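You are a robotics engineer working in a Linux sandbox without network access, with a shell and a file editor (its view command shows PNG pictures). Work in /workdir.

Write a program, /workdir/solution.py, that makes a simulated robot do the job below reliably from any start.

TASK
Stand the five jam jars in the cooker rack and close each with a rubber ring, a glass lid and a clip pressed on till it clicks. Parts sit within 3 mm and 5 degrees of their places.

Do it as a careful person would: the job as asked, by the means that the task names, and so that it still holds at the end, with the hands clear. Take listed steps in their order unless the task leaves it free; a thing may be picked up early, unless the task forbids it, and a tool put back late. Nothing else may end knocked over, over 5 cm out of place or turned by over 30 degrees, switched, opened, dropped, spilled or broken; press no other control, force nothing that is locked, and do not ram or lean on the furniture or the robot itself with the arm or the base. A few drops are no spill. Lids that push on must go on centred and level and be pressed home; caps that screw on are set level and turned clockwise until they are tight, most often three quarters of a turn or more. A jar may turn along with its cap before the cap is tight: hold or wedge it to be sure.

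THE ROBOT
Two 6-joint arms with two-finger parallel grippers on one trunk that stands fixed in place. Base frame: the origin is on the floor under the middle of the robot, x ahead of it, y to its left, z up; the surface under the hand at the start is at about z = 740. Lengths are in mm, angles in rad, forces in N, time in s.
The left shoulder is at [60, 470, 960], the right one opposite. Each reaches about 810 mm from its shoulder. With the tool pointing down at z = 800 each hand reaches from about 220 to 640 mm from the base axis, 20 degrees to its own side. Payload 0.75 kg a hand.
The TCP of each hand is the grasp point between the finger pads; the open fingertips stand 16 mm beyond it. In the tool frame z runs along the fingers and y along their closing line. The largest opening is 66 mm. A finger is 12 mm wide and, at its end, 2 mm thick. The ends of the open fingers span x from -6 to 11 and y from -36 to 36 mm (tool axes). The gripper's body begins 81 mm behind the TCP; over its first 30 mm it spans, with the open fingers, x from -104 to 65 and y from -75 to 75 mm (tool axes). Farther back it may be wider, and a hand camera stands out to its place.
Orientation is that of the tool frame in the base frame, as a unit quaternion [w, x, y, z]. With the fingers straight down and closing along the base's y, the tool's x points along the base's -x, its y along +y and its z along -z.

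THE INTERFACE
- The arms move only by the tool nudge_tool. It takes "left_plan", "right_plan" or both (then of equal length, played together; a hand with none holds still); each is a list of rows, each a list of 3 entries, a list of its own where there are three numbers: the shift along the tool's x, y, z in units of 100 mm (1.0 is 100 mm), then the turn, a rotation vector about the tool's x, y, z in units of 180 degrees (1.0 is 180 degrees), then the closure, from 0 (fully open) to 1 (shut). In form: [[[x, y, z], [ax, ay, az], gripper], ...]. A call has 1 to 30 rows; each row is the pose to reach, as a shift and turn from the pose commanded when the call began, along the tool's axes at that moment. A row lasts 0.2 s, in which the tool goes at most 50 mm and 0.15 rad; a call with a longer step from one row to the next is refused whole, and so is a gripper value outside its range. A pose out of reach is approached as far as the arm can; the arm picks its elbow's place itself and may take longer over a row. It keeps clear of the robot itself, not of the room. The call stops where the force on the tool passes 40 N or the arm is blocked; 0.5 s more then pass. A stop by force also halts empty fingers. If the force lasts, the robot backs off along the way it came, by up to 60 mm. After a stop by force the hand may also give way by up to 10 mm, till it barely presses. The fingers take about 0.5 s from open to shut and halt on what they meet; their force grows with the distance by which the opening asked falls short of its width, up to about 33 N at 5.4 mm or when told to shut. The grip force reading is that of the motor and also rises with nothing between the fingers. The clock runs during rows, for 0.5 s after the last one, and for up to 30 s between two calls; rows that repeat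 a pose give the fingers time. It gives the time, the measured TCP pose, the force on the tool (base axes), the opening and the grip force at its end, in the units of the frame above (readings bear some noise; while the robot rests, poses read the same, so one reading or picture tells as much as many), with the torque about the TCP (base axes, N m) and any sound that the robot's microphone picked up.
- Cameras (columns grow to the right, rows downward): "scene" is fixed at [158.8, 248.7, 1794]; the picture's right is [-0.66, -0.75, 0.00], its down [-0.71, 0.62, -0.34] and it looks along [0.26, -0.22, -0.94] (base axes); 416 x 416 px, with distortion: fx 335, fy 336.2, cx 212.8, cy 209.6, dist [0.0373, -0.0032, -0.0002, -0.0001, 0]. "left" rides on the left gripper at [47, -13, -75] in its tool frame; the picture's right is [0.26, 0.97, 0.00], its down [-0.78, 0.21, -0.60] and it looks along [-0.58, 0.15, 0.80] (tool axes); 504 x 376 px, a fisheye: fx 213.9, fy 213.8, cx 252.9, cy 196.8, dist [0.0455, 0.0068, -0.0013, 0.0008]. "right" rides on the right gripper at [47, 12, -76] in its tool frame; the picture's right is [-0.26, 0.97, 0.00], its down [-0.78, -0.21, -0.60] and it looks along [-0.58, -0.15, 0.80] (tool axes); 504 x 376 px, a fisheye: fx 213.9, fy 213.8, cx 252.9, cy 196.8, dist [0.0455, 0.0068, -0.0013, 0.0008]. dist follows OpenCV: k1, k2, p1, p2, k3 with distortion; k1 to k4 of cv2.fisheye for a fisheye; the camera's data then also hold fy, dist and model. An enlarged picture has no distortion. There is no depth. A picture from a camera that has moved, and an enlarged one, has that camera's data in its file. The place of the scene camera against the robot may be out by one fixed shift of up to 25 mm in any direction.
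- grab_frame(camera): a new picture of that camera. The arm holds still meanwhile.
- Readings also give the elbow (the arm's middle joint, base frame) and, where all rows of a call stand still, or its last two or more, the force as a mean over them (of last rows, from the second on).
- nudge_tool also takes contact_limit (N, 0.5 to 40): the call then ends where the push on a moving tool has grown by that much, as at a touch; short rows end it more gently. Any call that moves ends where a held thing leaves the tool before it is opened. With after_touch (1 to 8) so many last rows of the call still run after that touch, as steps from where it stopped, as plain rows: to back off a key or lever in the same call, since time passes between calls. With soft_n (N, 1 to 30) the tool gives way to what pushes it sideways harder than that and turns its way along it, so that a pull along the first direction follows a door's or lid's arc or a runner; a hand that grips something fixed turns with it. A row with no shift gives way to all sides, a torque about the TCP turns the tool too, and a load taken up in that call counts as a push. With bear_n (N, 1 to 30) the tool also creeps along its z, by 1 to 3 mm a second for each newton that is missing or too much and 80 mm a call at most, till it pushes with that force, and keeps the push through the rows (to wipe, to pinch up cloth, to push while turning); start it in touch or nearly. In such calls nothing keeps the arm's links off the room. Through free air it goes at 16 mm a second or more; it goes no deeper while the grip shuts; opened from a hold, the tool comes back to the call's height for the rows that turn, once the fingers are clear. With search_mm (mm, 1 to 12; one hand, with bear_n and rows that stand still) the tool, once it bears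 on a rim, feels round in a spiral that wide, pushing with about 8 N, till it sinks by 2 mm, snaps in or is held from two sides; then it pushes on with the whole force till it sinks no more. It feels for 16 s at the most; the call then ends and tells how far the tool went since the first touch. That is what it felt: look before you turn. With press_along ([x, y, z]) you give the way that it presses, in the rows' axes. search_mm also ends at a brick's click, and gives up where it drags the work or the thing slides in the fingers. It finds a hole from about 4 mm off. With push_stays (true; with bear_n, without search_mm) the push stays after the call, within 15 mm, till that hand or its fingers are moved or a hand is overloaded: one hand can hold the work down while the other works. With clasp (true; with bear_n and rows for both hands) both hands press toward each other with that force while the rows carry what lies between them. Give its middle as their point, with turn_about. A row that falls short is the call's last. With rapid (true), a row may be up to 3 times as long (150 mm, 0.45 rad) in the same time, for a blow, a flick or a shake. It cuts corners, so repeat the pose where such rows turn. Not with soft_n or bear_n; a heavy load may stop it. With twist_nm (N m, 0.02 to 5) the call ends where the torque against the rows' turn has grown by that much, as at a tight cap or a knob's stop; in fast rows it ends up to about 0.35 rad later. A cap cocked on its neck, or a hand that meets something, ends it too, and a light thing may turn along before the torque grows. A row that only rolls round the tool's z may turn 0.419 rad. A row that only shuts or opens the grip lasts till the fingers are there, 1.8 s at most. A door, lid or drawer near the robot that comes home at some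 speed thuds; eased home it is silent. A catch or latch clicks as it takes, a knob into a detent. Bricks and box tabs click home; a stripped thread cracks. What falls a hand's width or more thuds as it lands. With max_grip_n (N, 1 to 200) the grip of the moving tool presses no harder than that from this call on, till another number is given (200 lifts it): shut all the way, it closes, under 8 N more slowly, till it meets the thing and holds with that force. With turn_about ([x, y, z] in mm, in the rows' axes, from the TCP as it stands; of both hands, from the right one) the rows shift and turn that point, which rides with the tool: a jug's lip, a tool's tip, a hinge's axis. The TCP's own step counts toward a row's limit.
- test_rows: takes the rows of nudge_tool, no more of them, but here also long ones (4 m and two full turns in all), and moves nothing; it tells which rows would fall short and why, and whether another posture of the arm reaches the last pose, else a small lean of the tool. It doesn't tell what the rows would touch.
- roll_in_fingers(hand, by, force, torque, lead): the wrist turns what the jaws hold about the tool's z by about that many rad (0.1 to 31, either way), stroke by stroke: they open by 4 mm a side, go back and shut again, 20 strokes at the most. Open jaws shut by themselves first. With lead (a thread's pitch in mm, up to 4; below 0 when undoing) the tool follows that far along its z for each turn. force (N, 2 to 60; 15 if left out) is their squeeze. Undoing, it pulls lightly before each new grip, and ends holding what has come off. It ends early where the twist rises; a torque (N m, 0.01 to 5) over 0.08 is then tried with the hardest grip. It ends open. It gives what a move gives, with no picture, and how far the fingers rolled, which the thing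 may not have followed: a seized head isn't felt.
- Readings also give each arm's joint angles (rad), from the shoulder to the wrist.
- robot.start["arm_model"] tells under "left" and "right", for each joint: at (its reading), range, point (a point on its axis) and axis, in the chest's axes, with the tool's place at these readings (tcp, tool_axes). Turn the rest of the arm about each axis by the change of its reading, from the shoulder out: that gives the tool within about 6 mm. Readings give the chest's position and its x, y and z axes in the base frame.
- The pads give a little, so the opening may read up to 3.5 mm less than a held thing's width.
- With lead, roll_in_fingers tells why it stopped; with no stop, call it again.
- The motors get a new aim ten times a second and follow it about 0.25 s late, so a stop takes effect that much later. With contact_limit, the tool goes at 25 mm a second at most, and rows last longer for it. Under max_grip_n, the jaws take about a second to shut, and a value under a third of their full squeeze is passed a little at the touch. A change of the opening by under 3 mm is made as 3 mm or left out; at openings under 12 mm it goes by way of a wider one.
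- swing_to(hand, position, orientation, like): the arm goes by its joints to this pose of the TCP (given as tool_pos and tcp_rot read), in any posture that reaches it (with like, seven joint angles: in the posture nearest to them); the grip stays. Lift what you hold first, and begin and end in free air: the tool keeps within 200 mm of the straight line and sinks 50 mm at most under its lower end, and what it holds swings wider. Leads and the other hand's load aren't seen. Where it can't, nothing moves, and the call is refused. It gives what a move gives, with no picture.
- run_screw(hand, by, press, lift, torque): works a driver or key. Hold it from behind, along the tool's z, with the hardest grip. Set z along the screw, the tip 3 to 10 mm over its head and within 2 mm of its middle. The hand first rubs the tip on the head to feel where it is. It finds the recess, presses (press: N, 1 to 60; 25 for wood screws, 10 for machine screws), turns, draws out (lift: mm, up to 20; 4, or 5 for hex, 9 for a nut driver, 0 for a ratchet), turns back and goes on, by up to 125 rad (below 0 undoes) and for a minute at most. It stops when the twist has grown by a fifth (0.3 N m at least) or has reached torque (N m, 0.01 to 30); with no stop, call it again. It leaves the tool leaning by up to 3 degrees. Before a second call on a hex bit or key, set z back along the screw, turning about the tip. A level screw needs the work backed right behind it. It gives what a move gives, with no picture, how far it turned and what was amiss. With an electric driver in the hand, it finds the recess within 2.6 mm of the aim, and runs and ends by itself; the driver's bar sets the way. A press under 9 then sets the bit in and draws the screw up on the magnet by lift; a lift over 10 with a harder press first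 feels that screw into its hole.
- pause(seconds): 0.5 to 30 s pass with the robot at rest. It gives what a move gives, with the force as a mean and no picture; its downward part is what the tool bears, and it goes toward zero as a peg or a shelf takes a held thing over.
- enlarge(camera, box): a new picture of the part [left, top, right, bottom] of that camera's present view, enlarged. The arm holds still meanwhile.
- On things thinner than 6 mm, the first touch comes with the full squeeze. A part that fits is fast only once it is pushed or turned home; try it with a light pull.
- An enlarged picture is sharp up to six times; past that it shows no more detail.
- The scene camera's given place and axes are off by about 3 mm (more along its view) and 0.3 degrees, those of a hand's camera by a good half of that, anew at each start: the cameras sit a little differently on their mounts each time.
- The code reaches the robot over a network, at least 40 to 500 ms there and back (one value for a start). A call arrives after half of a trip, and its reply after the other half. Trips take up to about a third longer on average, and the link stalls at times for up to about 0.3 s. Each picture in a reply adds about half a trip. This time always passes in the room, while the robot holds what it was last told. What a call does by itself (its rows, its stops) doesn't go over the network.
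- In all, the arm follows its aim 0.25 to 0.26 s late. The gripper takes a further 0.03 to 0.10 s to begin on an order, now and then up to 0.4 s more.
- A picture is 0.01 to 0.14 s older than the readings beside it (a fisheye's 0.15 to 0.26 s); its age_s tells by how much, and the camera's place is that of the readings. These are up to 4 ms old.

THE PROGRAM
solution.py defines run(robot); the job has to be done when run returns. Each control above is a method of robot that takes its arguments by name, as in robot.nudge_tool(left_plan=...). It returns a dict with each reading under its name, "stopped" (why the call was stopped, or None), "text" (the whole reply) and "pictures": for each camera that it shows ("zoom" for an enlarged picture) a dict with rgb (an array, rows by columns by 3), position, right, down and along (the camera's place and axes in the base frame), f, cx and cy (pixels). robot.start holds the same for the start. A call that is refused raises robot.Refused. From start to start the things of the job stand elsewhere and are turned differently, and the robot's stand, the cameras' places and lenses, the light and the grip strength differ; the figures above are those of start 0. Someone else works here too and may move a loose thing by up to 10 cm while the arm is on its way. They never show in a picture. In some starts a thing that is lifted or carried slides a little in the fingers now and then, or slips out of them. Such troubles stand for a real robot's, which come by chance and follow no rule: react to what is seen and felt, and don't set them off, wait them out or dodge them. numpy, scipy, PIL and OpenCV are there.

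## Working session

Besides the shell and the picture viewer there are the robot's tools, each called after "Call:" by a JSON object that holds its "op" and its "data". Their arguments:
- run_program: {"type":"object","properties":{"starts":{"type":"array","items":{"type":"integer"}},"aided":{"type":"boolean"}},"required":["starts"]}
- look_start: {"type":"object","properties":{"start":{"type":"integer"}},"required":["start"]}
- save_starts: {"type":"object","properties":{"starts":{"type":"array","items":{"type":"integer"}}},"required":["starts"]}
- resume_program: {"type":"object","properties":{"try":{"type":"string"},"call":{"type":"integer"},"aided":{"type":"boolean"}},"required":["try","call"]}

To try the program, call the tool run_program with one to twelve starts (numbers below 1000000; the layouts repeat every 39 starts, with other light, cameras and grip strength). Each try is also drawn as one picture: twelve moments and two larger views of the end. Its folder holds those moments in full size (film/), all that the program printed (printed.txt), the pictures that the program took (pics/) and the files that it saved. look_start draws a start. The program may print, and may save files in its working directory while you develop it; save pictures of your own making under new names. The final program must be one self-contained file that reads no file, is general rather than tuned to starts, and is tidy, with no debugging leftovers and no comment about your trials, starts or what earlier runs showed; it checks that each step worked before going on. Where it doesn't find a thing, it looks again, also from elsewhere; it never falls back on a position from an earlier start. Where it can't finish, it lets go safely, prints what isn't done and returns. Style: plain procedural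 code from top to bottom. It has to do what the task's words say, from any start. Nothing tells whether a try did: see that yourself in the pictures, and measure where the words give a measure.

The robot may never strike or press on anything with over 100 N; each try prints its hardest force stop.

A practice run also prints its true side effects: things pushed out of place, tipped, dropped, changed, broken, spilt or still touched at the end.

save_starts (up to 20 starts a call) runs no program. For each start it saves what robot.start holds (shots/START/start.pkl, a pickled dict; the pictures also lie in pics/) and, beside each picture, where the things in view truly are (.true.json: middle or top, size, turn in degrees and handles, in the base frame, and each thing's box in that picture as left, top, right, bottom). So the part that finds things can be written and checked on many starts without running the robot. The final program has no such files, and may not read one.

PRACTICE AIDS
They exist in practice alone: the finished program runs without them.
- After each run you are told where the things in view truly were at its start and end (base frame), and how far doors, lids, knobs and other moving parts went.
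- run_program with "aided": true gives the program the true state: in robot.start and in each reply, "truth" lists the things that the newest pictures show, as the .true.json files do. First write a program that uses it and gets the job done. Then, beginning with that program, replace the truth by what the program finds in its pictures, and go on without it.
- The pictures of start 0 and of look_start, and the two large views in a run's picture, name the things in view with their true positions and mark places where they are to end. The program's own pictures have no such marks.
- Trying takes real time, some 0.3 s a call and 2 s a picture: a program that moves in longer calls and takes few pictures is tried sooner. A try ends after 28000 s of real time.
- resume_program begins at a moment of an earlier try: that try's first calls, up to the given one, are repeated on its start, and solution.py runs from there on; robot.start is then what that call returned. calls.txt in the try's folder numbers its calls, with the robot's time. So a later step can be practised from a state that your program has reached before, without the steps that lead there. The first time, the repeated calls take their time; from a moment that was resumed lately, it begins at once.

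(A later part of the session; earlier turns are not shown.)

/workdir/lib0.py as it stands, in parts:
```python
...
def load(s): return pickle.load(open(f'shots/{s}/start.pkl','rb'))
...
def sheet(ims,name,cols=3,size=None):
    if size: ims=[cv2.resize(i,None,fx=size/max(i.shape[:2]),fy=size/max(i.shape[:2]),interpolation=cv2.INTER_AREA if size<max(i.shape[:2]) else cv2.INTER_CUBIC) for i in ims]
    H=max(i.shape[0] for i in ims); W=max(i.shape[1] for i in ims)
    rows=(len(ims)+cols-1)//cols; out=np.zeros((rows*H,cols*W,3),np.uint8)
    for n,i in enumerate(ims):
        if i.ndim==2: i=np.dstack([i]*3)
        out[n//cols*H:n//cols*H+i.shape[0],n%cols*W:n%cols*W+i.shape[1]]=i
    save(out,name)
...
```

View /workdir/v/a.png

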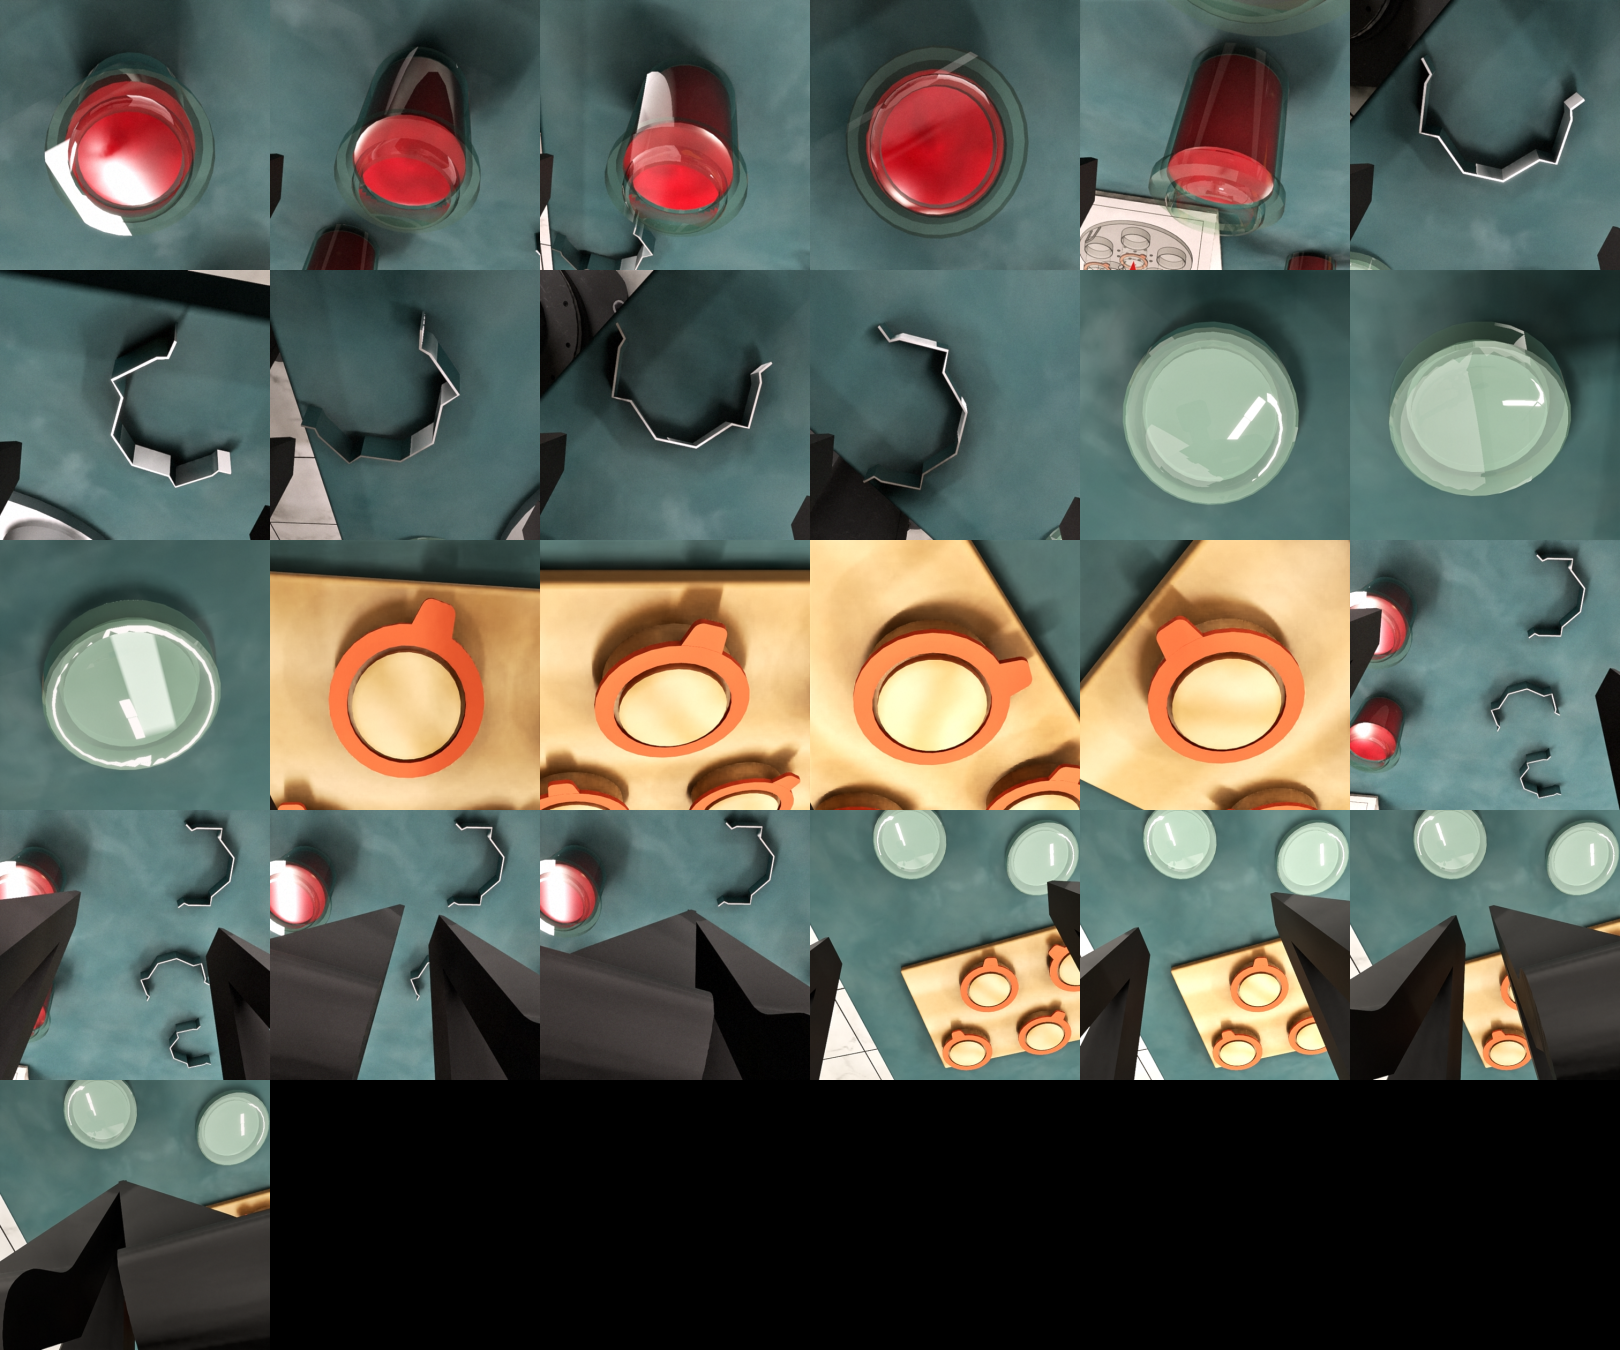

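```bash
cd /workdir && ls && cat build.sh && wc -l src/*.py exp/*.py && cat src/a_core.py
```

```text
__pycache__
build.sh
cal.pkl
cal1.py
cal2.py
cal3.py
dev_base.py
dev_vis.py
exp
geo1.py
lib0.py
pics
rackviews.pkl
runs
shots
sol.py
solution.py
src
start0
v
#!/bin/bash
cd /workdir; cat src/[a-z]_*.py src/dev.py $1 > solution.py; cat src/[a-z]_*.py > sol.py; python3 -m py_compile solution.py
  363 src/a_core.py
  104 src/b_rack.py
   32 src/dev.py
   29 exp/e1.py
  528 total
"""Stand five jam jars in the cooker rack and close each with a ring, a lid and a clip."""
import cv2
import numpy as np
from scipy.optimize import least_squares
from scipy.spatial.transform import Rotation

# ---------------------------------------------------------------- geometry (mm, rad)

TABLE = 740.0
UP = np.array([0.0, 0.0, 1.0])
SIDE = {"left": -1.0, "right": 1.0}
UPPER_ARM = np.array([60.0, 0.0, 300.0])
FOREARM = 300.0
HAND = 199.75
JOINT_LOW = np.array([-2.9, -1.7, 0.45, -2.0, -1.7, -2.95])
JOINT_HIGH = np.array([2.9, 1.19, 2.95, 2.0, 2.12, 2.95])


def turn(vector):
    return cv2.Rodrigues(np.asarray(vector, float))[0]


def turn_vector(matrix):
    return Rotation.from_matrix(matrix).as_rotvec()


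def rot_y(angle):
    c, s = np.cos(angle), np.sin(angle)
    return np.array([[c, 0, s], [0, 1, 0], [-s, 0, c]])


def rot_z(angle):
    c, s = np.cos(angle), np.sin(angle)
    return np.array([[c, -s, 0], [s, c, 0], [0, 0, 1]])


def wrap(angle):
    return (angle + np.pi) % (2 * np.pi) - np.pi


def heading(vector):
    return np.arctan2(vector[1], vector[0])


def flat(angle):
    return np.array([np.cos(angle), np.sin(angle), 0.0])


def at_height(point, z):
    return np.array([point[0], point[1], z], float)


def apart(a, b):
    return np.hypot(a[0] - b[0], a[1] - b[1])


def aim(azimuth, lean):
    """Tool axes with the fingers down, leaning by lean toward azimuth and closing level."""
    return rot_z(azimuth) @ rot_y(np.pi - lean)


def blend(a, b, part):
    return a[0] + (b[0] - a[0]) * part, turn(turn_vector(b[1] @ a[1].T) * part) @ a[1]


def circle(centre, radius, count=24):
    angles = (np.arange(count) + 0.5) * 2 * np.pi / count
    return np.asarray(centre, float) + radius * np.stack([np.cos(angles), np.sin(angles), 0 * angles], 1)


# ---------------------------------------------------------------- arm model

def shoulder(hand):
    return np.array([60.0, -470.0 * SIDE[hand], 960.0])


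def chain(hand, q, faults=None):
    """Frames before each joint and at the tool; faults holds a small shift and turn for each."""
    s = SIDE[hand]
    turns = [rot_z(s * q[0]), rot_y(q[1]), rot_y(q[2]), rot_z(s * q[3]), rot_y(q[4]), rot_z(s * q[5]), np.eye(3)]
    links = [0 * UP, UPPER_ARM, FOREARM * UP, 0 * UP, 0 * UP, HAND * UP, 0 * UP]
    place, axes, frames = shoulder(hand), np.eye(3), []
    for k in range(7):
        if faults is not None:
            place, axes = place + axes @ faults[k, :3], axes @ turn(faults[k, 3:])
        frames.append((place, axes))
        axes = axes @ turns[k]
        place = place + axes @ links[k]
    return frames


def tool_at(hand, q, faults=None):
    return chain(hand, q, faults)[-1]


def joints_for(hand, pose):
    """Joint angles for a pose as the motors read it; out of reach, the arm is straight."""
    s, upper, bend = SIDE[hand], np.linalg.norm(UPPER_ARM), np.arctan2(UPPER_ARM[0], UPPER_ARM[2])
    wrist = pose[0] - HAND * pose[1][:, 2] - shoulder(hand)
    elbow = np.arccos(np.clip((wrist @ wrist - upper ** 2 - FOREARM ** 2) / (2 * upper * FOREARM), -1, 1))
    lift = np.arctan2(np.hypot(*wrist[:2]), wrist[2]) - np.arctan2(FOREARM * np.sin(elbow), upper + FOREARM * np.cos(elbow))
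    m = (rot_z(heading(wrist)) @ rot_y(lift + elbow)).T @ pose[1]
    sign = 1.0 if m[0, 2] > -0.45 * abs(m[1, 2]) else -1.0
    return np.array([s * heading(wrist), lift - bend, elbow + bend, s * np.arctan2(sign * m[1, 2], sign * m[0, 2]),
                     sign * np.arccos(np.clip(m[2, 2], -1, 1)), s * np.arctan2(sign * m[2, 1], -sign * m[2, 0])])


ARM = {}
FAULT_SPREAD = np.array([[12, 12, 6, .006, .006, .025],
                         [1.5, 1.5, 1.5, .005, .025, .005],
                         [1.5, 1.5, 1.5, .005, .025, .005],
                         [2, 2, 1.5, .008, .008, .06],
                         [2, 2, 1.5, .005, .06, .005],
                         [1.5, 1.5, 1.5, .005, .005, .06],
                         [2, 2, 2, .004, .004, .004]])


def true_pose(hand):
    arm = ARM[hand]
    return tool_at(hand, arm["q"], arm["faults"])


def reading_for(hand, pose):
    """What the motors must read for the tool to be truly at this pose."""
    read = pose
    for _ in range(5):
        q = joints_for(hand, read)
        plain, real = tool_at(hand, q), tool_at(hand, q, ARM[hand]["faults"])
        read = pose[0] + plain[0] - real[0], pose[1] @ real[1].T @ plain[1]
    return read


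def joint_margin(hand, pose):
    q = joints_for(hand, reading_for(hand, pose))
    return min((q - JOINT_LOW).min(), (JOINT_HIGH - q).min(), q[4] - 0.22)


def fit_faults(hand):
    """Fit the arm's faults to all poses at which its camera was truly located."""
    arm = ARM[hand]
    faults = arm["faults"].copy()
    for _ in range(5):
        rows, misses = [np.diag(1 / FAULT_SPREAD.ravel())], [-(faults / FAULT_SPREAD).ravel()]
        for q, seen in arm["located"]:
            frames = chain(hand, q, faults)
            place, axes = frames[-1]
            slope = np.hstack([np.block([[a, np.cross(a.T, place - p).T], [0 * a, a]]) for p, a in frames])
            weight = np.array([2.5, 2.5, 2.5, 500, 500, 500])
            miss = np.r_[seen[0] - place, turn_vector(seen[1] @ axes.T)] * weight
            trust = 1.0 if arm["rough"] else min(1.0, (4.0 / (np.linalg.norm(miss) + 1e-9)) ** 0.5)
            rows.append(trust * slope * weight[:, None])
            misses.append(trust * miss)
        faults += np.linalg.lstsq(np.vstack(rows), np.hstack(misses), rcond=None)[0].reshape(7, 6)
        arm["rough"] = False
    arm["faults"] = faults


# ---------------------------------------------------------------- motion

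def take_readings(reply):
    for hand in SIDE:
        w, x, y, z = reply[hand + "_tcp_rot"]
        read = np.array(reply[hand + "_tool_pos"], float), Rotation.from_quat([x, y, z, w]).as_matrix()
        ARM[hand].update(read=read, q=joints_for(hand, read), gap=reply[hand + "_finger_gap"],
                         force=np.array(reply.get(hand + "_mean force", reply[hand + "_force"])))
    return reply


def set_up_arms(robot):
    for hand in SIDE:
        ARM[hand] = dict(faults=np.zeros((7, 6)), located=[], rough=True, closure=0.0,
                         lag=np.array([[-6, -36, -14, -4, -5, -5], [6, -11, -4, 4, 4, 5]]) * 1e-3)
    take_readings(robot.start)
    for hand, arm in ARM.items():
        view = as_view(robot.start["pictures"][hand])
        place, axes = arm["sent"] = arm["read"]
        arm["lens"] = view
        arm["mount"] = axes.T @ (view["place"] - place), axes.T @ view["axes"]


def lag_scale(hand, q):
    """The shoulder sags and rubs the more, the farther out the wrist is."""
    return np.array([1, max(apart(chain(hand, q)[4][0], shoulder(hand)), 220) / 520, 1, 1, 1, 1])


def lag_for(hand, q, way):
    """How far each joint's command must lead it; way runs from -1 (back) over 0 (at rest) to 1."""
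    back, forth = ARM[hand]["lag"]
    return ((back + forth) / 2 + way * (forth - back) / 2) * lag_scale(hand, q)


def send(robot, hand, poses, closures=None, **options):
    """Play commanded poses, cut into rows that the robot accepts."""
    arm = ARM[hand]
    closures = closures or [arm["closure"]] * len(poses)
    steps, before = [], arm["sent"]
    for pose, closure in zip(poses, closures):
        count = 1 + int(max(np.linalg.norm(pose[0] - before[0]) / 48, np.linalg.norm(turn_vector(pose[1] @ before[1].T)) / 0.14))
        steps += [(blend(before, pose, (k + 1) / count), closure) for k in range(count)]
        before = pose
    for first in range(0, len(steps), 30):
        place, axes = arm["sent"]
        part = steps[first:first + 30]
        rows = [[(axes.T @ (p - place) / 100).tolist(), (turn_vector(axes.T @ a) / np.pi).tolist(), float(c)] for (p, a), c in part]
        reply = take_readings(robot.nudge_tool(**{hand + "_plan": rows}, **options))
        arm["sent"], arm["closure"] = part[-1]
        if "commanded pose is now the measured" in reply["text"]:
            arm["sent"] = arm["read"]
        if reply["stopped"]:
            break
    return reply


def follow(robot, hand, goals, step=35.0, **options):
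    """Go through true poses on straight lines, leading each joint by its sag and friction."""
    arm = ARM[hand]
    before, start, way, poses = arm["read"], arm["q"], np.zeros(6), []
    for goal in goals:
        goal, q_before = reading_for(hand, goal), joints_for(hand, before)
        count = 1 + int(max(np.linalg.norm(goal[0] - before[0]) / step, np.linalg.norm(turn_vector(goal[1] @ before[1].T)) / 0.11))
        for k in range(count):
            q = joints_for(hand, blend(before, goal, (k + 1) / count))
            way = np.clip((q - q_before) * count / 0.0015, -1, 1)
            poses.append(tool_at(hand, q + lag_for(hand, q, way)))
            q_before = q
        start, before = joints_for(hand, before), goal
    reply = send(robot, hand, poses + poses[-1:], **options)
    moved = (arm["q"] - start) * way > 0.003
    seen = (joints_for(hand, arm["sent"]) - arm["q"]) / lag_scale(hand, arm["q"])
    if not reply["stopped"] and arm["q"][4] > 0.2 and arm["q"][2] > 0.42:
        for j in np.flatnonzero(moved & (abs(way) == 1)):
            side = int(way[j] > 0)
            arm["lag"][side, j] += 0.35 * np.clip(seen[j] - arm["lag"][side, j], -0.008, 0.008)
    return reply


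def settle(robot, hand, goal, within=0.7, tries=6):
    """Bring the tool to a true pose in free air, correcting till the readings agree."""
    for _ in range(tries):
        miss = true_pose(hand)[0] - goal[0]
        twist = np.linalg.norm(turn_vector(true_pose(hand)[1] @ goal[1].T))
        if np.hypot(*miss[:2]) < within and abs(miss[2]) < 1.6 * within and twist < 0.015:
            return True
        if follow(robot, hand, [goal], step=15.0)["stopped"]:
            break
    return False


def set_gap(robot, hand, gap, **options):
    """Ask the fingers for this opening and wait for them."""
    closure = float(np.clip(1 - gap / 66.0, 0, 1))
    return send(robot, hand, [ARM[hand]["sent"]] * 3, [closure] * 3, **options)


def swing(robot, hand, goal):
    """Move the hand by its joints, through free air."""
    arm = ARM[hand]
    q = joints_for(hand, reading_for(hand, goal))
    q = q + lag_for(hand, q, np.sign(q - arm["q"]))
    place, axes = tool_at(hand, q)
    x, y, z, w = Rotation.from_matrix(axes).as_quat().tolist()
    reply = take_readings(robot.swing_to(hand=hand, position=place.tolist(), orientation=[w, x, y, z], like=np.insert(q, 2, 0).tolist()))
    arm["sent"] = arm["read"] if reply["stopped"] else (place, axes)
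    return send(robot, hand, [arm["sent"]])


# ---------------------------------------------------------------- cameras

def as_view(picture):
    return dict(picture, place=np.array(picture["position"], float),
                axes=turn(turn_vector(np.array([picture["right"], picture["down"], picture["along"]], float).T)))


def project(view, points):
    d = (np.asarray(points, float) - view["place"]) @ view["axes"]
    k = view.get("dist")
    if view.get("model") == "fisheye":
        radius = np.hypot(d[..., 0], d[..., 1]) + 1e-9
        angle = np.arctan2(radius, d[..., 2])
        gain = angle * np.polyval([k[3], k[2], k[1], k[0], 1], angle ** 2) / radius
    else:
        gain = 1 / np.maximum(d[..., 2], 1e-3)
        if k is not None:
            gain = gain * np.polyval([k[1], k[0], 1], np.minimum((d[..., 0] ** 2 + d[..., 1] ** 2) * gain ** 2, 2))
    return np.stack([view["cx"] + view["f"] * gain * d[..., 0], view["cy"] + view.get("fy", view["f"]) * gain * d[..., 1]], -1)


def seen_from(view, hand, pose):
    """The same picture with its camera put where it is when the tool has this pose."""
    place, axes = ARM[hand]["mount"]
    return dict(view, place=pose[0] + pose[1] @ place, axes=pose[1] @ axes)


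def tool_of(view, hand):
    place, axes = ARM[hand]["mount"]
    tool_axes = view["axes"] @ axes.T
    return view["place"] - tool_axes @ place, tool_axes


def look(robot, hand, points, margin=8):
    """An enlarged picture of these points from the hand's camera, at its true place."""
    pixels = project(seen_from(ARM[hand]["lens"], hand, true_pose(hand)), points)
    low = np.clip(pixels.min(0) - margin, [45, 0], [420, 330])
    high = np.clip(pixels.max(0) + margin, low + 30, [460, 375])
    view = as_view(robot.enlarge(camera=hand, box=[int(v) for v in (*low, *high)])["pictures"]["zoom"])
    arm = ARM[hand]
    q = joints_for(hand, (arm["read"][0], view["axes"] @ arm["mount"][1].T))
    return dict(seen_from(view, hand, tool_at(hand, q, arm["faults"])), hand=hand, q=q)


def sample(image, pixels):
    grid = pixels.reshape(-1, pixels.shape[-2], 2).astype(np.float32)
    values = cv2.remap(image, grid[..., 0], grid[..., 1], cv2.INTER_LINEAR, borderMode=cv2.BORDER_CONSTANT, borderValue=[np.nan] * 4)
    return values.reshape(pixels.shape[:-1] + image.shape[2:])


def plan_grid(centre, half, grain):
    steps = np.arange(-half, half + grain / 2, grain)
    x, y = np.meshgrid(steps, steps, indexing="ij")
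    return np.stack([x, y, 0 * x], -1) + centre


def brightness(view, blur=0.7):
    return cv2.GaussianBlur(view["rgb"].astype(np.float32).mean(2), (0, 0), blur)


def shifted(view, change):
    return dict(view, place=view["place"] + change[:3], axes=turn(change[3:]) @ view["axes"])


def outline_pixels(view, points, along, outward):
    """Pixels of outline points, and the unit normals there that point outward."""
    pixels = project(view, points)
    step = project(view, points + 0.1 * along) - pixels
    normals = np.stack([step[:, 1], -step[:, 0]], 1)
    normals /= np.linalg.norm(normals, axis=1)[:, None] + 1e-12
    side = ((project(view, points + 0.1 * outward) - pixels) * normals).sum(1)
    return pixels, normals * np.where(side > 0, 1, -1)[:, None]


def find_edges(image, pixels, normals, reach, least, ridge=False):
    """Along each normal, where the image falls most steeply, or where it has a thin bright line."""
    offsets = np.arange(-reach - 2, reach + 2.01, 0.5)
    values = sample(image, pixels[:, None] + normals[:, None] * offsets[None, :, None])
    if ridge:
        strength = values[:, 4:-4] - np.maximum(values[:, :-8], values[:, 8:])
    else:
        strength = values[:, 2:-6] - values[:, 6:-2]
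    strength, offsets = np.nan_to_num(strength), offsets[4:-4]
    best = np.argmax(strength * (1 - 0.4 * (offsets / reach) ** 2), 1)
    inner = np.clip(best, 1, len(offsets) - 2)
    a, b, c = (strength[np.arange(len(pixels)), inner + k] for k in (-1, 0, 1))
    offset = offsets[inner] + 0.5 * np.clip(0.5 * (a - c) / np.minimum(a - 2 * b + c, -1e-6), -1, 1)
    return pixels + normals * offset[:, None], (best == inner) & (b > least)


def round_outline(centre, radius, count, sign=1):
    outward = circle(0 * UP, 1, count)
    return centre + radius * outward, np.cross(UP, outward), sign * outward


def joined(outlines):
    return [np.vstack(part) for part in zip(*outlines)]
```

```bash
cd /workdir && cat src/b_rack.py src/dev.py exp/e1.py lib0.py
```

```text
# ---------------------------------------------------------------- the rack as a landmark

PLATE = TABLE + 6.0
PLATE_RADIUS = 112.85
SOCKET_TOP = PLATE + 16.0
SOCKETS = np.array([76 * flat(np.pi / 2 + k * 2 * np.pi / 5) for k in range(5)])
HOLES = np.vstack([SOCKETS * 16 / 76, SOCKETS * 34 / 76, -SOCKETS * 34 / 76])
RACK = {}


def on_rack(points):
    return RACK["centre"] + np.asarray(points, float) @ rot_z(RACK["yaw"]).T


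def match_holes(view, yaws):
    """Match the rack's holes near its supposed place; gives the holes' model points and pixels."""
    grain = 0.7
    grid = plan_grid(RACK["centre"], 100, grain)
    plan = cv2.GaussianBlur(np.nan_to_num(sample(view["rgb"].astype(np.float32).min(2), project(view, grid))), (0, 0), 1.5)
    around = np.min([np.roll(plan, np.round(8 * flat(a)[:2]).astype(int), (0, 1)) for a in np.arange(8) * np.pi / 4], 0)
    depth = np.clip(around - plan, 0, None)
    peaks = np.argwhere((depth == cv2.dilate(depth, np.ones((11, 11)))) & (depth > 12))
    peaks = peaks[np.argsort(-depth[tuple(peaks.T)])[:25]]
    if len(peaks) < 7:
        return None
    spots = grid[tuple(peaks.T)]
    best = 0.0, None, None
    for yaw in yaws:
        for size in (0.9, 0.95, 1, 1.05, 1.1):
            pattern = size * HOLES @ rot_z(yaw).T
            tries = pattern[None, None] + (spots[:, None] - pattern[None, :5])[:, :, None]
            gaps = np.linalg.norm(tries.reshape(-1, 15, 1, 3) - spots, axis=3)
            scores = np.exp(-gaps.min(2) ** 2 / 18).sum(1)
            if scores.max() > best[0]:
                best = scores.max(), gaps[scores.argmax()], yaw
    found = best[1].min(1) < 6
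    if found.sum() < 9:
        return None
    return HOLES[found], project(view, spots[best[1].argmin(1)[found]]), best[2]


def locate_on_rack(view, spread, reaches):
    """Shift the view's camera till the plate's edge and holes fit; also gives how many points of each fit."""
    image = brightness(view)
    points, along, outward = joined([round_outline(RACK["centre"], PLATE_RADIUS, 120)]
                                    + [round_outline(hole, 2.8, 8, -1) for hole in on_rack(HOLES)])
    change, scale = np.zeros(6), np.r_[[spread] * 3, [spread / 200] * 3]
    for reach in reaches:
        pixels, normals = outline_pixels(shifted(view, change), points, along, outward)
        edges, good = find_edges(image, pixels, normals, reach, 12)
        edges[120:], good[120:] = find_edges(image, pixels[120:], normals[120:], min(reach, 4), 12)

        def misses(change):
            return ((project(shifted(view, change), points) - edges) * normals).sum(1)

        change = least_squares(lambda c: np.r_[misses(c)[good], 0.3 * c / scale], change, loss="cauchy",
                               f_scale=max(0.3, reach / 8), x_scale=scale).x
    fits = good & (abs(misses(change)) < 0.7)
    return shifted(view, change), fits[:120].sum(), fits[120:].sum()


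def locate_afresh(view):
    """The true place of a camera that sees the empty rack and may be centimetres off."""
    match = match_holes(view, RACK["yaw"] + np.radians([-8, -4, 0, 4, 8]))
    if match is None:
        return None
    change = least_squares(lambda c: np.r_[(project(shifted(view, c), on_rack(match[0])) - match[1]).ravel(), c[:3] / 8, c[3:] / 0.06],
                           np.zeros(6), loss="soft_l1", x_scale=[1, 1, 1, .01, .01, .01]).x
    view, on_edge, on_holes = locate_on_rack(shifted(view, change), 30, (14, 7, 3, 2))
    return view if on_edge > 55 and on_holes > 70 else None


def pose_looking_at(hand, point, azimuth, lean, distance, raised=0.42, roll=0.0):
    """A tool pose whose camera has the point this far away, raised above the picture's middle."""
    axes = aim(azimuth, lean) @ rot_z(roll)
    place, camera_axes = ARM[hand]["mount"]
    ray = axes @ camera_axes @ [0, -np.sin(raised), np.cos(raised)]
    return point - distance * ray - axes @ place, axes


def calibrate(robot, hand):
    """Look at the rack from many postures, and learn how the arm differs from its readings."""
    arm = ARM[hand]
    outward = heading(RACK["centre"] - shoulder(hand))
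    for swivel, lean, distance, roll in ((0, 10, 300, 0), (0, 35, 270, 0), (35, 30, 300, 0), (60, 25, 290, 0), (20, 15, 260, 60),
                                         (0, 40, 350, 0), (-35, 30, 300, 0), (-60, 25, 290, 0), (-20, 15, 260, -60), (0, 25, 240, 0)):
        for extra in range(0, 35, 5):
            pose = pose_looking_at(hand, RACK["centre"], outward + np.radians(swivel), np.radians(lean + extra), distance, roll=np.radians(roll))
            if joint_margin(hand, pose) > 0.03:
                break
        if joint_margin(hand, pose) < 0 or pose[0][2] < TABLE + 125:
            continue
        swing(robot, hand, pose)
        view = locate_afresh(look(robot, hand, circle(RACK["centre"], 115), 25 if arm["rough"] else 8))
        if view is not None:
            arm["located"].append((view["q"], tool_of(view, hand)))
            fit_faults(hand)
    return len(arm["located"]) >= 4


def park(robot, hand):
    swing(robot, hand, (np.array([260.0, -560.0 * SIDE[hand], 1010.0]), aim(-0.3 * SIDE[hand], 0.1)))


# ---- development only
import pickle, sys, time, traceback
np.set_printoptions(precision=1, suppress=True, linewidth=220)
LOG=[]; OUT=open('out.txt','w'); NCALL=[0]
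def say(*a):
    print(f'[{NCALL[0]}]',*[round(float(x),2) if isinstance(x,(float,np.floating)) else x for x in a],file=OUT); OUT.flush()
class Spy:
    def __init__(s,r): s.r=r; s.start=r.start; s.Refused=r.Refused; s.truth=r.start.get('truth')
    def __getattr__(s,n):
        f=getattr(s.r,n)
        def g(**kw):
            rep=f(**kw); NCALL[0]+=1
            if 'truth' in rep: s.truth=rep['truth']
            if rep.get('stopped'): say('STOP',rep['stopped'][:200])
            for l in rep['text'].split('\n'):
                if any(w in l for w in ('sound','click','thud','heard','short','reach','slid','left the')): say('TEXT',l[:200])
            return rep
        return g
VIEWS=[]
_look=look
def look(robot,hand,points,margin=8):
    v=_look(robot,hand,points,margin); v['call']=NCALL[0]; v['tag']=TAG[0]; v['mount']=ARM[hand]['mount']; v['gap']=ARM[hand]['gap']; v['rack']=dict(RACK); VIEWS.append(v); return v
TAG=['']
def truth(robot,name): return [t for t in robot.start['truth'] if t['name']==name]
def run(robot):
    robot=Spy(robot); t0=time.time()
    try: main(robot)
    except Exception: say(traceback.format_exc()); print('EXC')
    say('real',time.time()-t0,'cpu',time.process_time())
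    pickle.dump(VIEWS,open('views.pkl','wb')); pickle.dump(ARM,open('arm.pkl','wb'))
def aided_start(robot,hands=('left','right')):
    set_up_arms(robot); t=truth(robot,'cooker rack')[0]
    RACK.update(centre=at_height(t['centre'],PLATE),yaw=np.radians(t['yaw']))
    park(robot,'right'); park(robot,'left')
    for h in hands:
        calibrate(robot,h); say(h,len(ARM[h]['located']),[ (tool_at(h,q,ARM[h]['faults'])[0]-s[0]) for q,s in ARM[h]['located']]); park(robot,h)
def tour(robot,h,P,rad,tag,views):
    TAG[0]=tag; az=heading(P-shoulder(h))
    for sw,lean,dist in views:
        pose=pose_looking_at(h,P,az+np.radians(sw),np.radians(lean),dist,0.33)
        if joint_margin(h,pose)<0: say('skip',tag,sw,lean); continue
        follow(robot,h,[(at_height(true_pose(h)[0],890),true_pose(h)[1]),(at_height(pose[0],890),pose[1]),pose])
        e0=true_pose(h)[0]-pose[0]; n=NCALL[0]; ok=settle(robot,h,pose); say(tag,e0,ok,NCALL[0]-n,true_pose(h)[0]-pose[0],ARM[h]['lag'].ravel()*1000)
        look(robot,h,np.vstack([circle(P+UP*rad[1],rad[0]),circle(P-UP*rad[1],rad[0])]))
    follow(robot,h,[(at_height(true_pose(h)[0],900),true_pose(h)[1])])
def main(robot):
    aided_start(robot)
    V=[(0,0,170),(0,30,170),(50,20,170),(-50,20,170),(0,48,170)]
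    tour(robot,'left',np.array([322,236,773.]),(30,35),'jar',[(s,l,d+20) for s,l,d in V[:4]]+[(0,-15,190)])
    tour(robot,'left',np.array([555,235,773.]),(30,35),'jar2',[(20,40,190),(20,55,190)])
    tour(robot,'left',np.array([300,110,746.]),(45,8),'clip',V[:4]+[(0,-15,170),(-90,0,170)])
    park(robot,'left')
    tour(robot,'right',np.array([317,-168,746.]),(32,8),'lid',V[:4])
    tour(robot,'right',np.array([531,-292,760.]),(36,8),'ring',V)
    TAG[0]='finger'
    for h in SIDE:
        swing(robot,h,(np.array([380,-300.*SIDE[h],950]),aim(0,0)))
        for g in (66,40,10,0):
            set_gap(robot,h,g); look(robot,h,np.array([[0,-38,22.],[0,38,22],[12,0,-10],[-10,0,0]])@true_pose(h)[1].T+true_pose(h)[0])
import pickle, json, numpy as np, cv2
from PIL import Image
def load(s): return pickle.load(open(f'shots/{s}/start.pkl','rb'))
def up(a,k): return cv2.resize(a,None,fx=k,fy=k,interpolation=cv2.INTER_CUBIC)
def save(a,n): Image.fromarray(a).save(f'/workdir/v/{n}.png')
import glob
def lastrun(k=-1): return sorted(glob.glob('/workdir/runs/*'))[k]
def sheet(ims,name,cols=3,size=None):
    if size: ims=[cv2.resize(i,None,fx=size/max(i.shape[:2]),fy=size/max(i.shape[:2]),interpolation=cv2.INTER_AREA if size<max(i.shape[:2]) else cv2.INTER_CUBIC) for i in ims]
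    H=max(i.shape[0] for i in ims); W=max(i.shape[1] for i in ims)
    rows=(len(ims)+cols-1)//cols; out=np.zeros((rows*H,cols*W,3),np.uint8)
    for n,i in enumerate(ims):
        if i.ndim==2: i=np.dstack([i]*3)
        out[n//cols*H:n//cols*H+i.shape[0],n%cols*W:n%cols*W+i.shape[1]]=i
    save(out,name)
def rd(f): return np.array(Image.open(f).convert('RGB'))
```

```bash
cd /workdir && cat geo1.py; ls runs runs/010_start6; cat runs/010_start6/out.txt | tail -50; OMP_NUM_THREADS=1 python3 -c "
import pickle
from lib0 import *
V=pickle.load(open('runs/010_start6/views.pkl','rb'))
for i,v in enumerate(V): print(i,v['tag'],v['hand'],v['place'].round(0),round(v['f']),v['rgb'].shape)
sheet([v['rgb'] for v in V if v['tag'] in ('jar','jar2')],'jar',4,480)
sheet([v['rgb'] for v in V if v['tag'] in ('clip',)],'clip',3,504)
sheet([v['rgb'] for v in V if v['tag'] in ('lid','ring')],'lidring',4,480)
sheet([v['rgb'] for v in V if v['tag'] in ('finger',)],'finger',4,480)
"
```

```text
from dev_vis import *
import dev_vis
from lib0 import save,sheet
np.set_printoptions(precision=2,suppress=True,linewidth=200)
K=1.011
V=[]
for run,C,yaw in (('008_start6',[467,19,746.],-89),('008_start3',[556,98,746.],-106)):
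    L=pickle.load(open(f'runs/{run}/log.pkl','rb')); C=np.array(C); yaw=np.radians(yaw)
    for i,e in enumerate(L):
        if e['kind']!='zoom': continue
        c=e['pics']['zoom']
        x,n=rack_coarse(c,C,yaw); x,good,med=rack_fine(c,C,yaw,x)
        if good<190: continue
        c=moved(c,x); A=rz(-yaw)@cam_axes(c)
        V.append(dict(c,position=rz(-yaw)@(c['position']-C)*K,right=A[:,0],down=A[:,1],along=A[:,2]))
pickle.dump(V,open('rackviews.pkl','wb')); print(len(V))
ims=[]
for z in (0,12,14,16):
    o=np.mean([ortho(c,-135,135,-135,135,z,0.35).astype(np.float32) for c in V],0); ims.append(o.astype(np.uint8))
sheet(ims,'a',2)
# radial profile of socket rims
G=[gray(c) for c in V]
best=[]
for z in np.arange(11,18,0.5):
  for Rs in (76,76.5,77,77.5):
    a=np.arange(72)*2*np.pi/72; r=np.arange(25,30,0.1)
    X=np.array([[Rs*np.cos(b),Rs*np.sin(b),z] for b in np.pi/2+np.arange(5)*2*np.pi/5])[:,None,None]+np.stack([np.cos(a),np.sin(a),0*a],1)[None,:,None]*r[None,None,:,None]
    pr=np.nanmean([np.nanmean(sample(g,proj(c,X)),(0,1)) for c,g in zip(V[::4],G[::4])],0)
    best.append((np.abs(np.diff(pr,2)).max(),z,Rs,pr))
best.sort(key=lambda b:-b[0]); print([(round(b[0],2),b[1],b[2]) for b in best[:6]]); print(np.c_[r,best[0][3]][10:42].T.round(1))
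runs:
002_start1
003_start6
004_start6
005_start6
006_start6
007_start2
008_start3
008_start6
009_start6
010_start6

runs/010_start6:
arm.pkl
calls.txt
film
film.png
out.txt
pics
printed.txt
solution.py
views.pkl
[34] left 10 [array([-0.2,  0. , -0.1]), array([ 0.1,  0.1, -0. ]), array([0. , 0.1, 0. ]), array([ 0.2, -0. ,  0.3]), array([-0.1, -0.2, -0.3]), array([-0.1, -0.1,  0. ]), array([-0. ,  0.2,  0.1]), array([ 0.3, -0. , -0.1]), array([-0.2,  0.1,  0. ]), array([-0. , -0.3, -0. ])]
[66] right 10 [array([-0. ,  0. ,  0.1]), array([0.1, 0.2, 0. ]), array([-0.1, -0.2, -0. ]), array([ 0.1, -0. ,  0.1]), array([-0.2,  0.2, -0.1]), array([-0.1, -0.1,  0.1]), array([ 0. ,  0.1, -0. ]), array([ 0.1, -0.2,  0.1]), array([ 0. ,  0.1, -0.1]), array([ 0.1, -0. , -0.1])]
[72] jar [-2.1  0.6  0.9] True 3 [-0.4 -0.2  0.4] [ -6.  -36.  -16.3  -2.9  -4.1  -5.    6.   -4.4  -6.8   4.    4.    5. ]
[73] skip jar 0 30
[77] jar [ 1.4 -1.9  2.6] True 3 [-0.6  0.3  1.1] [ -6.  -33.2 -16.3  -5.   -3.2  -5.    5.4  -3.6  -4.    3.7   2.5   8.9]
[81] jar [ 0.5 -2.3  0.5] True 2 [ 0.1 -0.3  0.4] [ -7.2 -33.2 -16.3  -5.   -1.6  -8.5   5.4  -3.7  -3.1   4.4   1.8   8.9]
[86] jar [ 1.3  0.8 -0.6] True 3 [ 0.6 -0.  -0.7] [ -6.1 -33.2 -15.2  -5.    1.3  -6.4   4.9  -3.3  -4.5   2.7   0.9   6.6]
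[95] jar2 [-1.7 -2.  -1.9] False 6 [-0.2  0.9 -1.1] [ -4.6 -32.5 -17.1  -2.3   3.9  -7.    4.9  -4.5  -5.7   5.3   2.7   5. ]
[96] skip jar2 20 55
[102] clip [-2.2 -0.4 -1.5] True 4 [-0.2 -0.2 -0.2] [ -4.6 -35.3 -15.8  -1.8   4.7  -8.3   4.9  -5.2  -6.8   2.2   1.8   5. ]
[103] skip clip 0 30
[105] clip [-0.6 -1.  -0.6] True 1 [-0.3 -0.4  0.9] [ -4.6 -35.  -15.8  -1.8   4.1  -7.3   4.9  -6.8  -5.6   2.2   1.8   2.2]
[109] clip [-1.8 -1.5 -2.4] True 2 [ 0.5  0.3 -1. ] [ -5.5 -35.  -15.8   1.    3.8  -4.5   4.9  -9.6  -5.    2.4   1.2   0.9]
[117] clip [0.9 1.3 1.6] False 6 [0.7 0.4 0.4] [ -5.5 -35.  -15.8   1.    2.6  -4.5   4.9  -8.6  -4.9   2.4   1.2   2.1]
[121] clip [-2.4 -1.4  2.3] True 2 [ 0.   0.  -0.2] [ -5.8 -35.  -15.8   1.    1.2  -4.5   4.9  -6.3  -5.    2.4   1.2   2.1]
[131] lid [1.1 2.6 1.1] True 5 [0.2 0.2 0.1] [ -6.  -36.  -14.   -4.1  -1.4  -5.4   6.  -10.9  -2.8   1.9   3.3   5. ]
[132] skip lid 0 30
[135] lid [1.8 1.1 2.3] True 2 [-0.5 -0.4  0.1] [ -6.  -36.  -14.   -4.1  -0.5  -7.1   6.   -9.3  -0.5   5.1   2.6   5. ]
[139] lid [ 1.2 -2.3  0.7] True 2 [-0.3 -0.4  0.8] [ -6.  -36.  -13.2  -3.1  -0.8  -6.7   5.4  -6.7  -2.1   4.6  -0.2   3.5]
[145] ring [ 1.  -2.4  0.7] True 3 [0.2 0.6 0. ] [ -6.  -38.5 -13.7  -3.1  -3.2  -7.9   4.7  -7.3  -0.2   4.3   0.3   3.5]
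[150] ring [-1.  -2.5 -0.9] True 3 [-0.1 -0.5  0.3] [ -6.  -38.5 -13.4  -0.3  -3.   -6.2   4.7  -7.1  -2.2   3.2   0.3   0.7]
[155] ring [-0.3  1.5  0.3] True 3 [-0.4  0.1  0.6] [ -6.  -38.5 -12.5  -0.3  -1.3  -7.2   4.7  -6.2  -3.    3.9  -1.    0.7]
[157] ring [-0.5 -0.3 -1. ] True 0 [-0.5 -0.3 -1. ] [ -6.  -38.5 -12.5  -2.    1.1  -7.2   4.7  -5.8  -4.7   3.9  -1.    2.2]
[158] skip ring 0 48
[179] real 167.77 cpu 3.04
0  left [ 376.   92. 1024.] 340 (504, 504, 3)
1  left [323. 156. 928.] 370 (504, 504, 3)
2  left [266.  49. 967.] 433 (504, 504, 3)
3  left [298. -33. 977.] 409 (504, 504, 3)
4  left [393. 103. 980.] 359 (504, 504, 3)
5  left [268. 210. 960.] 531 (504, 504, 3)
6  left [425. 219. 968.] 434 (504, 504, 3)
7  left [505. 192. 977.] 412 (504, 504, 3)
8  left [386.  73. 987.] 368 (504, 504, 3)
9  left [360. 117. 937.] 319 (504, 504, 3)
10  right [ 379.  -57. 1024.] 340 (504, 504, 3)
11  right [ 329. -123.  928.] 369 (504, 504, 3)
12  right [ 433. -182.  968.] 433 (504, 504, 3)
13  right [ 512. -152.  977.] 411 (504, 504, 3)
14  right [389. -37. 987.] 365 (504, 504, 3)
15  right [ 276. -181.  961.] 531 (504, 504, 3)
16  right [267. -18. 968.] 437 (504, 504, 3)
17  right [295.  64. 976.] 409 (504, 504, 3)
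18  right [397. -68. 981.] 361 (504, 504, 3)
19  right [364. -83. 937.] 319 (504, 504, 3)
20 jar left [270. 262. 954.] 906 (504, 504, 3)
21 jar left [210. 205. 925.] 807 (504, 504, 3)
22 jar left [311. 351. 924.] 794 (504, 504, 3)
23 jar left [307. 230. 962.] 950 (504, 504, 3)
24 jar2 left [395. 236. 875.] 781 (504, 504, 3)
25 clip left [261. 144. 908.] 672 (504, 504, 3)
26 clip left [196. 108. 882.] 685 (504, 504, 3)
27 clip left [317. 212. 880.] 682 (504, 504, 3)
28 clip left [286. 109. 916.] 676 (504, 504, 3)
29 clip left [334. 149. 908.] 678 (504, 504, 3)
30 lid right [ 275. -197.  908.] 934 (504, 504, 3)
31 lid right [ 321. -271.  881.] 962 (504, 504, 3)
32 lid right [ 214. -154.  882.] 960 (504, 504, 3)
33 ring right [ 479. -297.  922.] 848 (504, 504, 3)
34 ring right [ 410. -324.  876.] 860 (504, 504, 3)
35 ring right [ 485. -384.  896.] 854 (504, 504, 3)
36 ring right [ 448. -231.  894.] 856 (504, 504, 3)
37 finger left [ 332.  286. 1024.] 643 (504, 504, 3)
38 finger left [ 333.  286. 1024.] 643 (504, 504, 3)
39 finger left [ 333.  286. 1024.] 643 (504, 504, 3)
40 finger left [ 333.  287. 1025.] 643 (504, 504, 3)
41 finger right [ 334. -288. 1027.] 642 (504, 504, 3)
42 finger right [ 334. -288. 1027.] 642 (504, 504, 3)
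43 finger right [ 334. -288. 1027.] 642 (504, 504, 3)
44 finger right [ 334. -288. 1027.] 642 (504, 504, 3)
```

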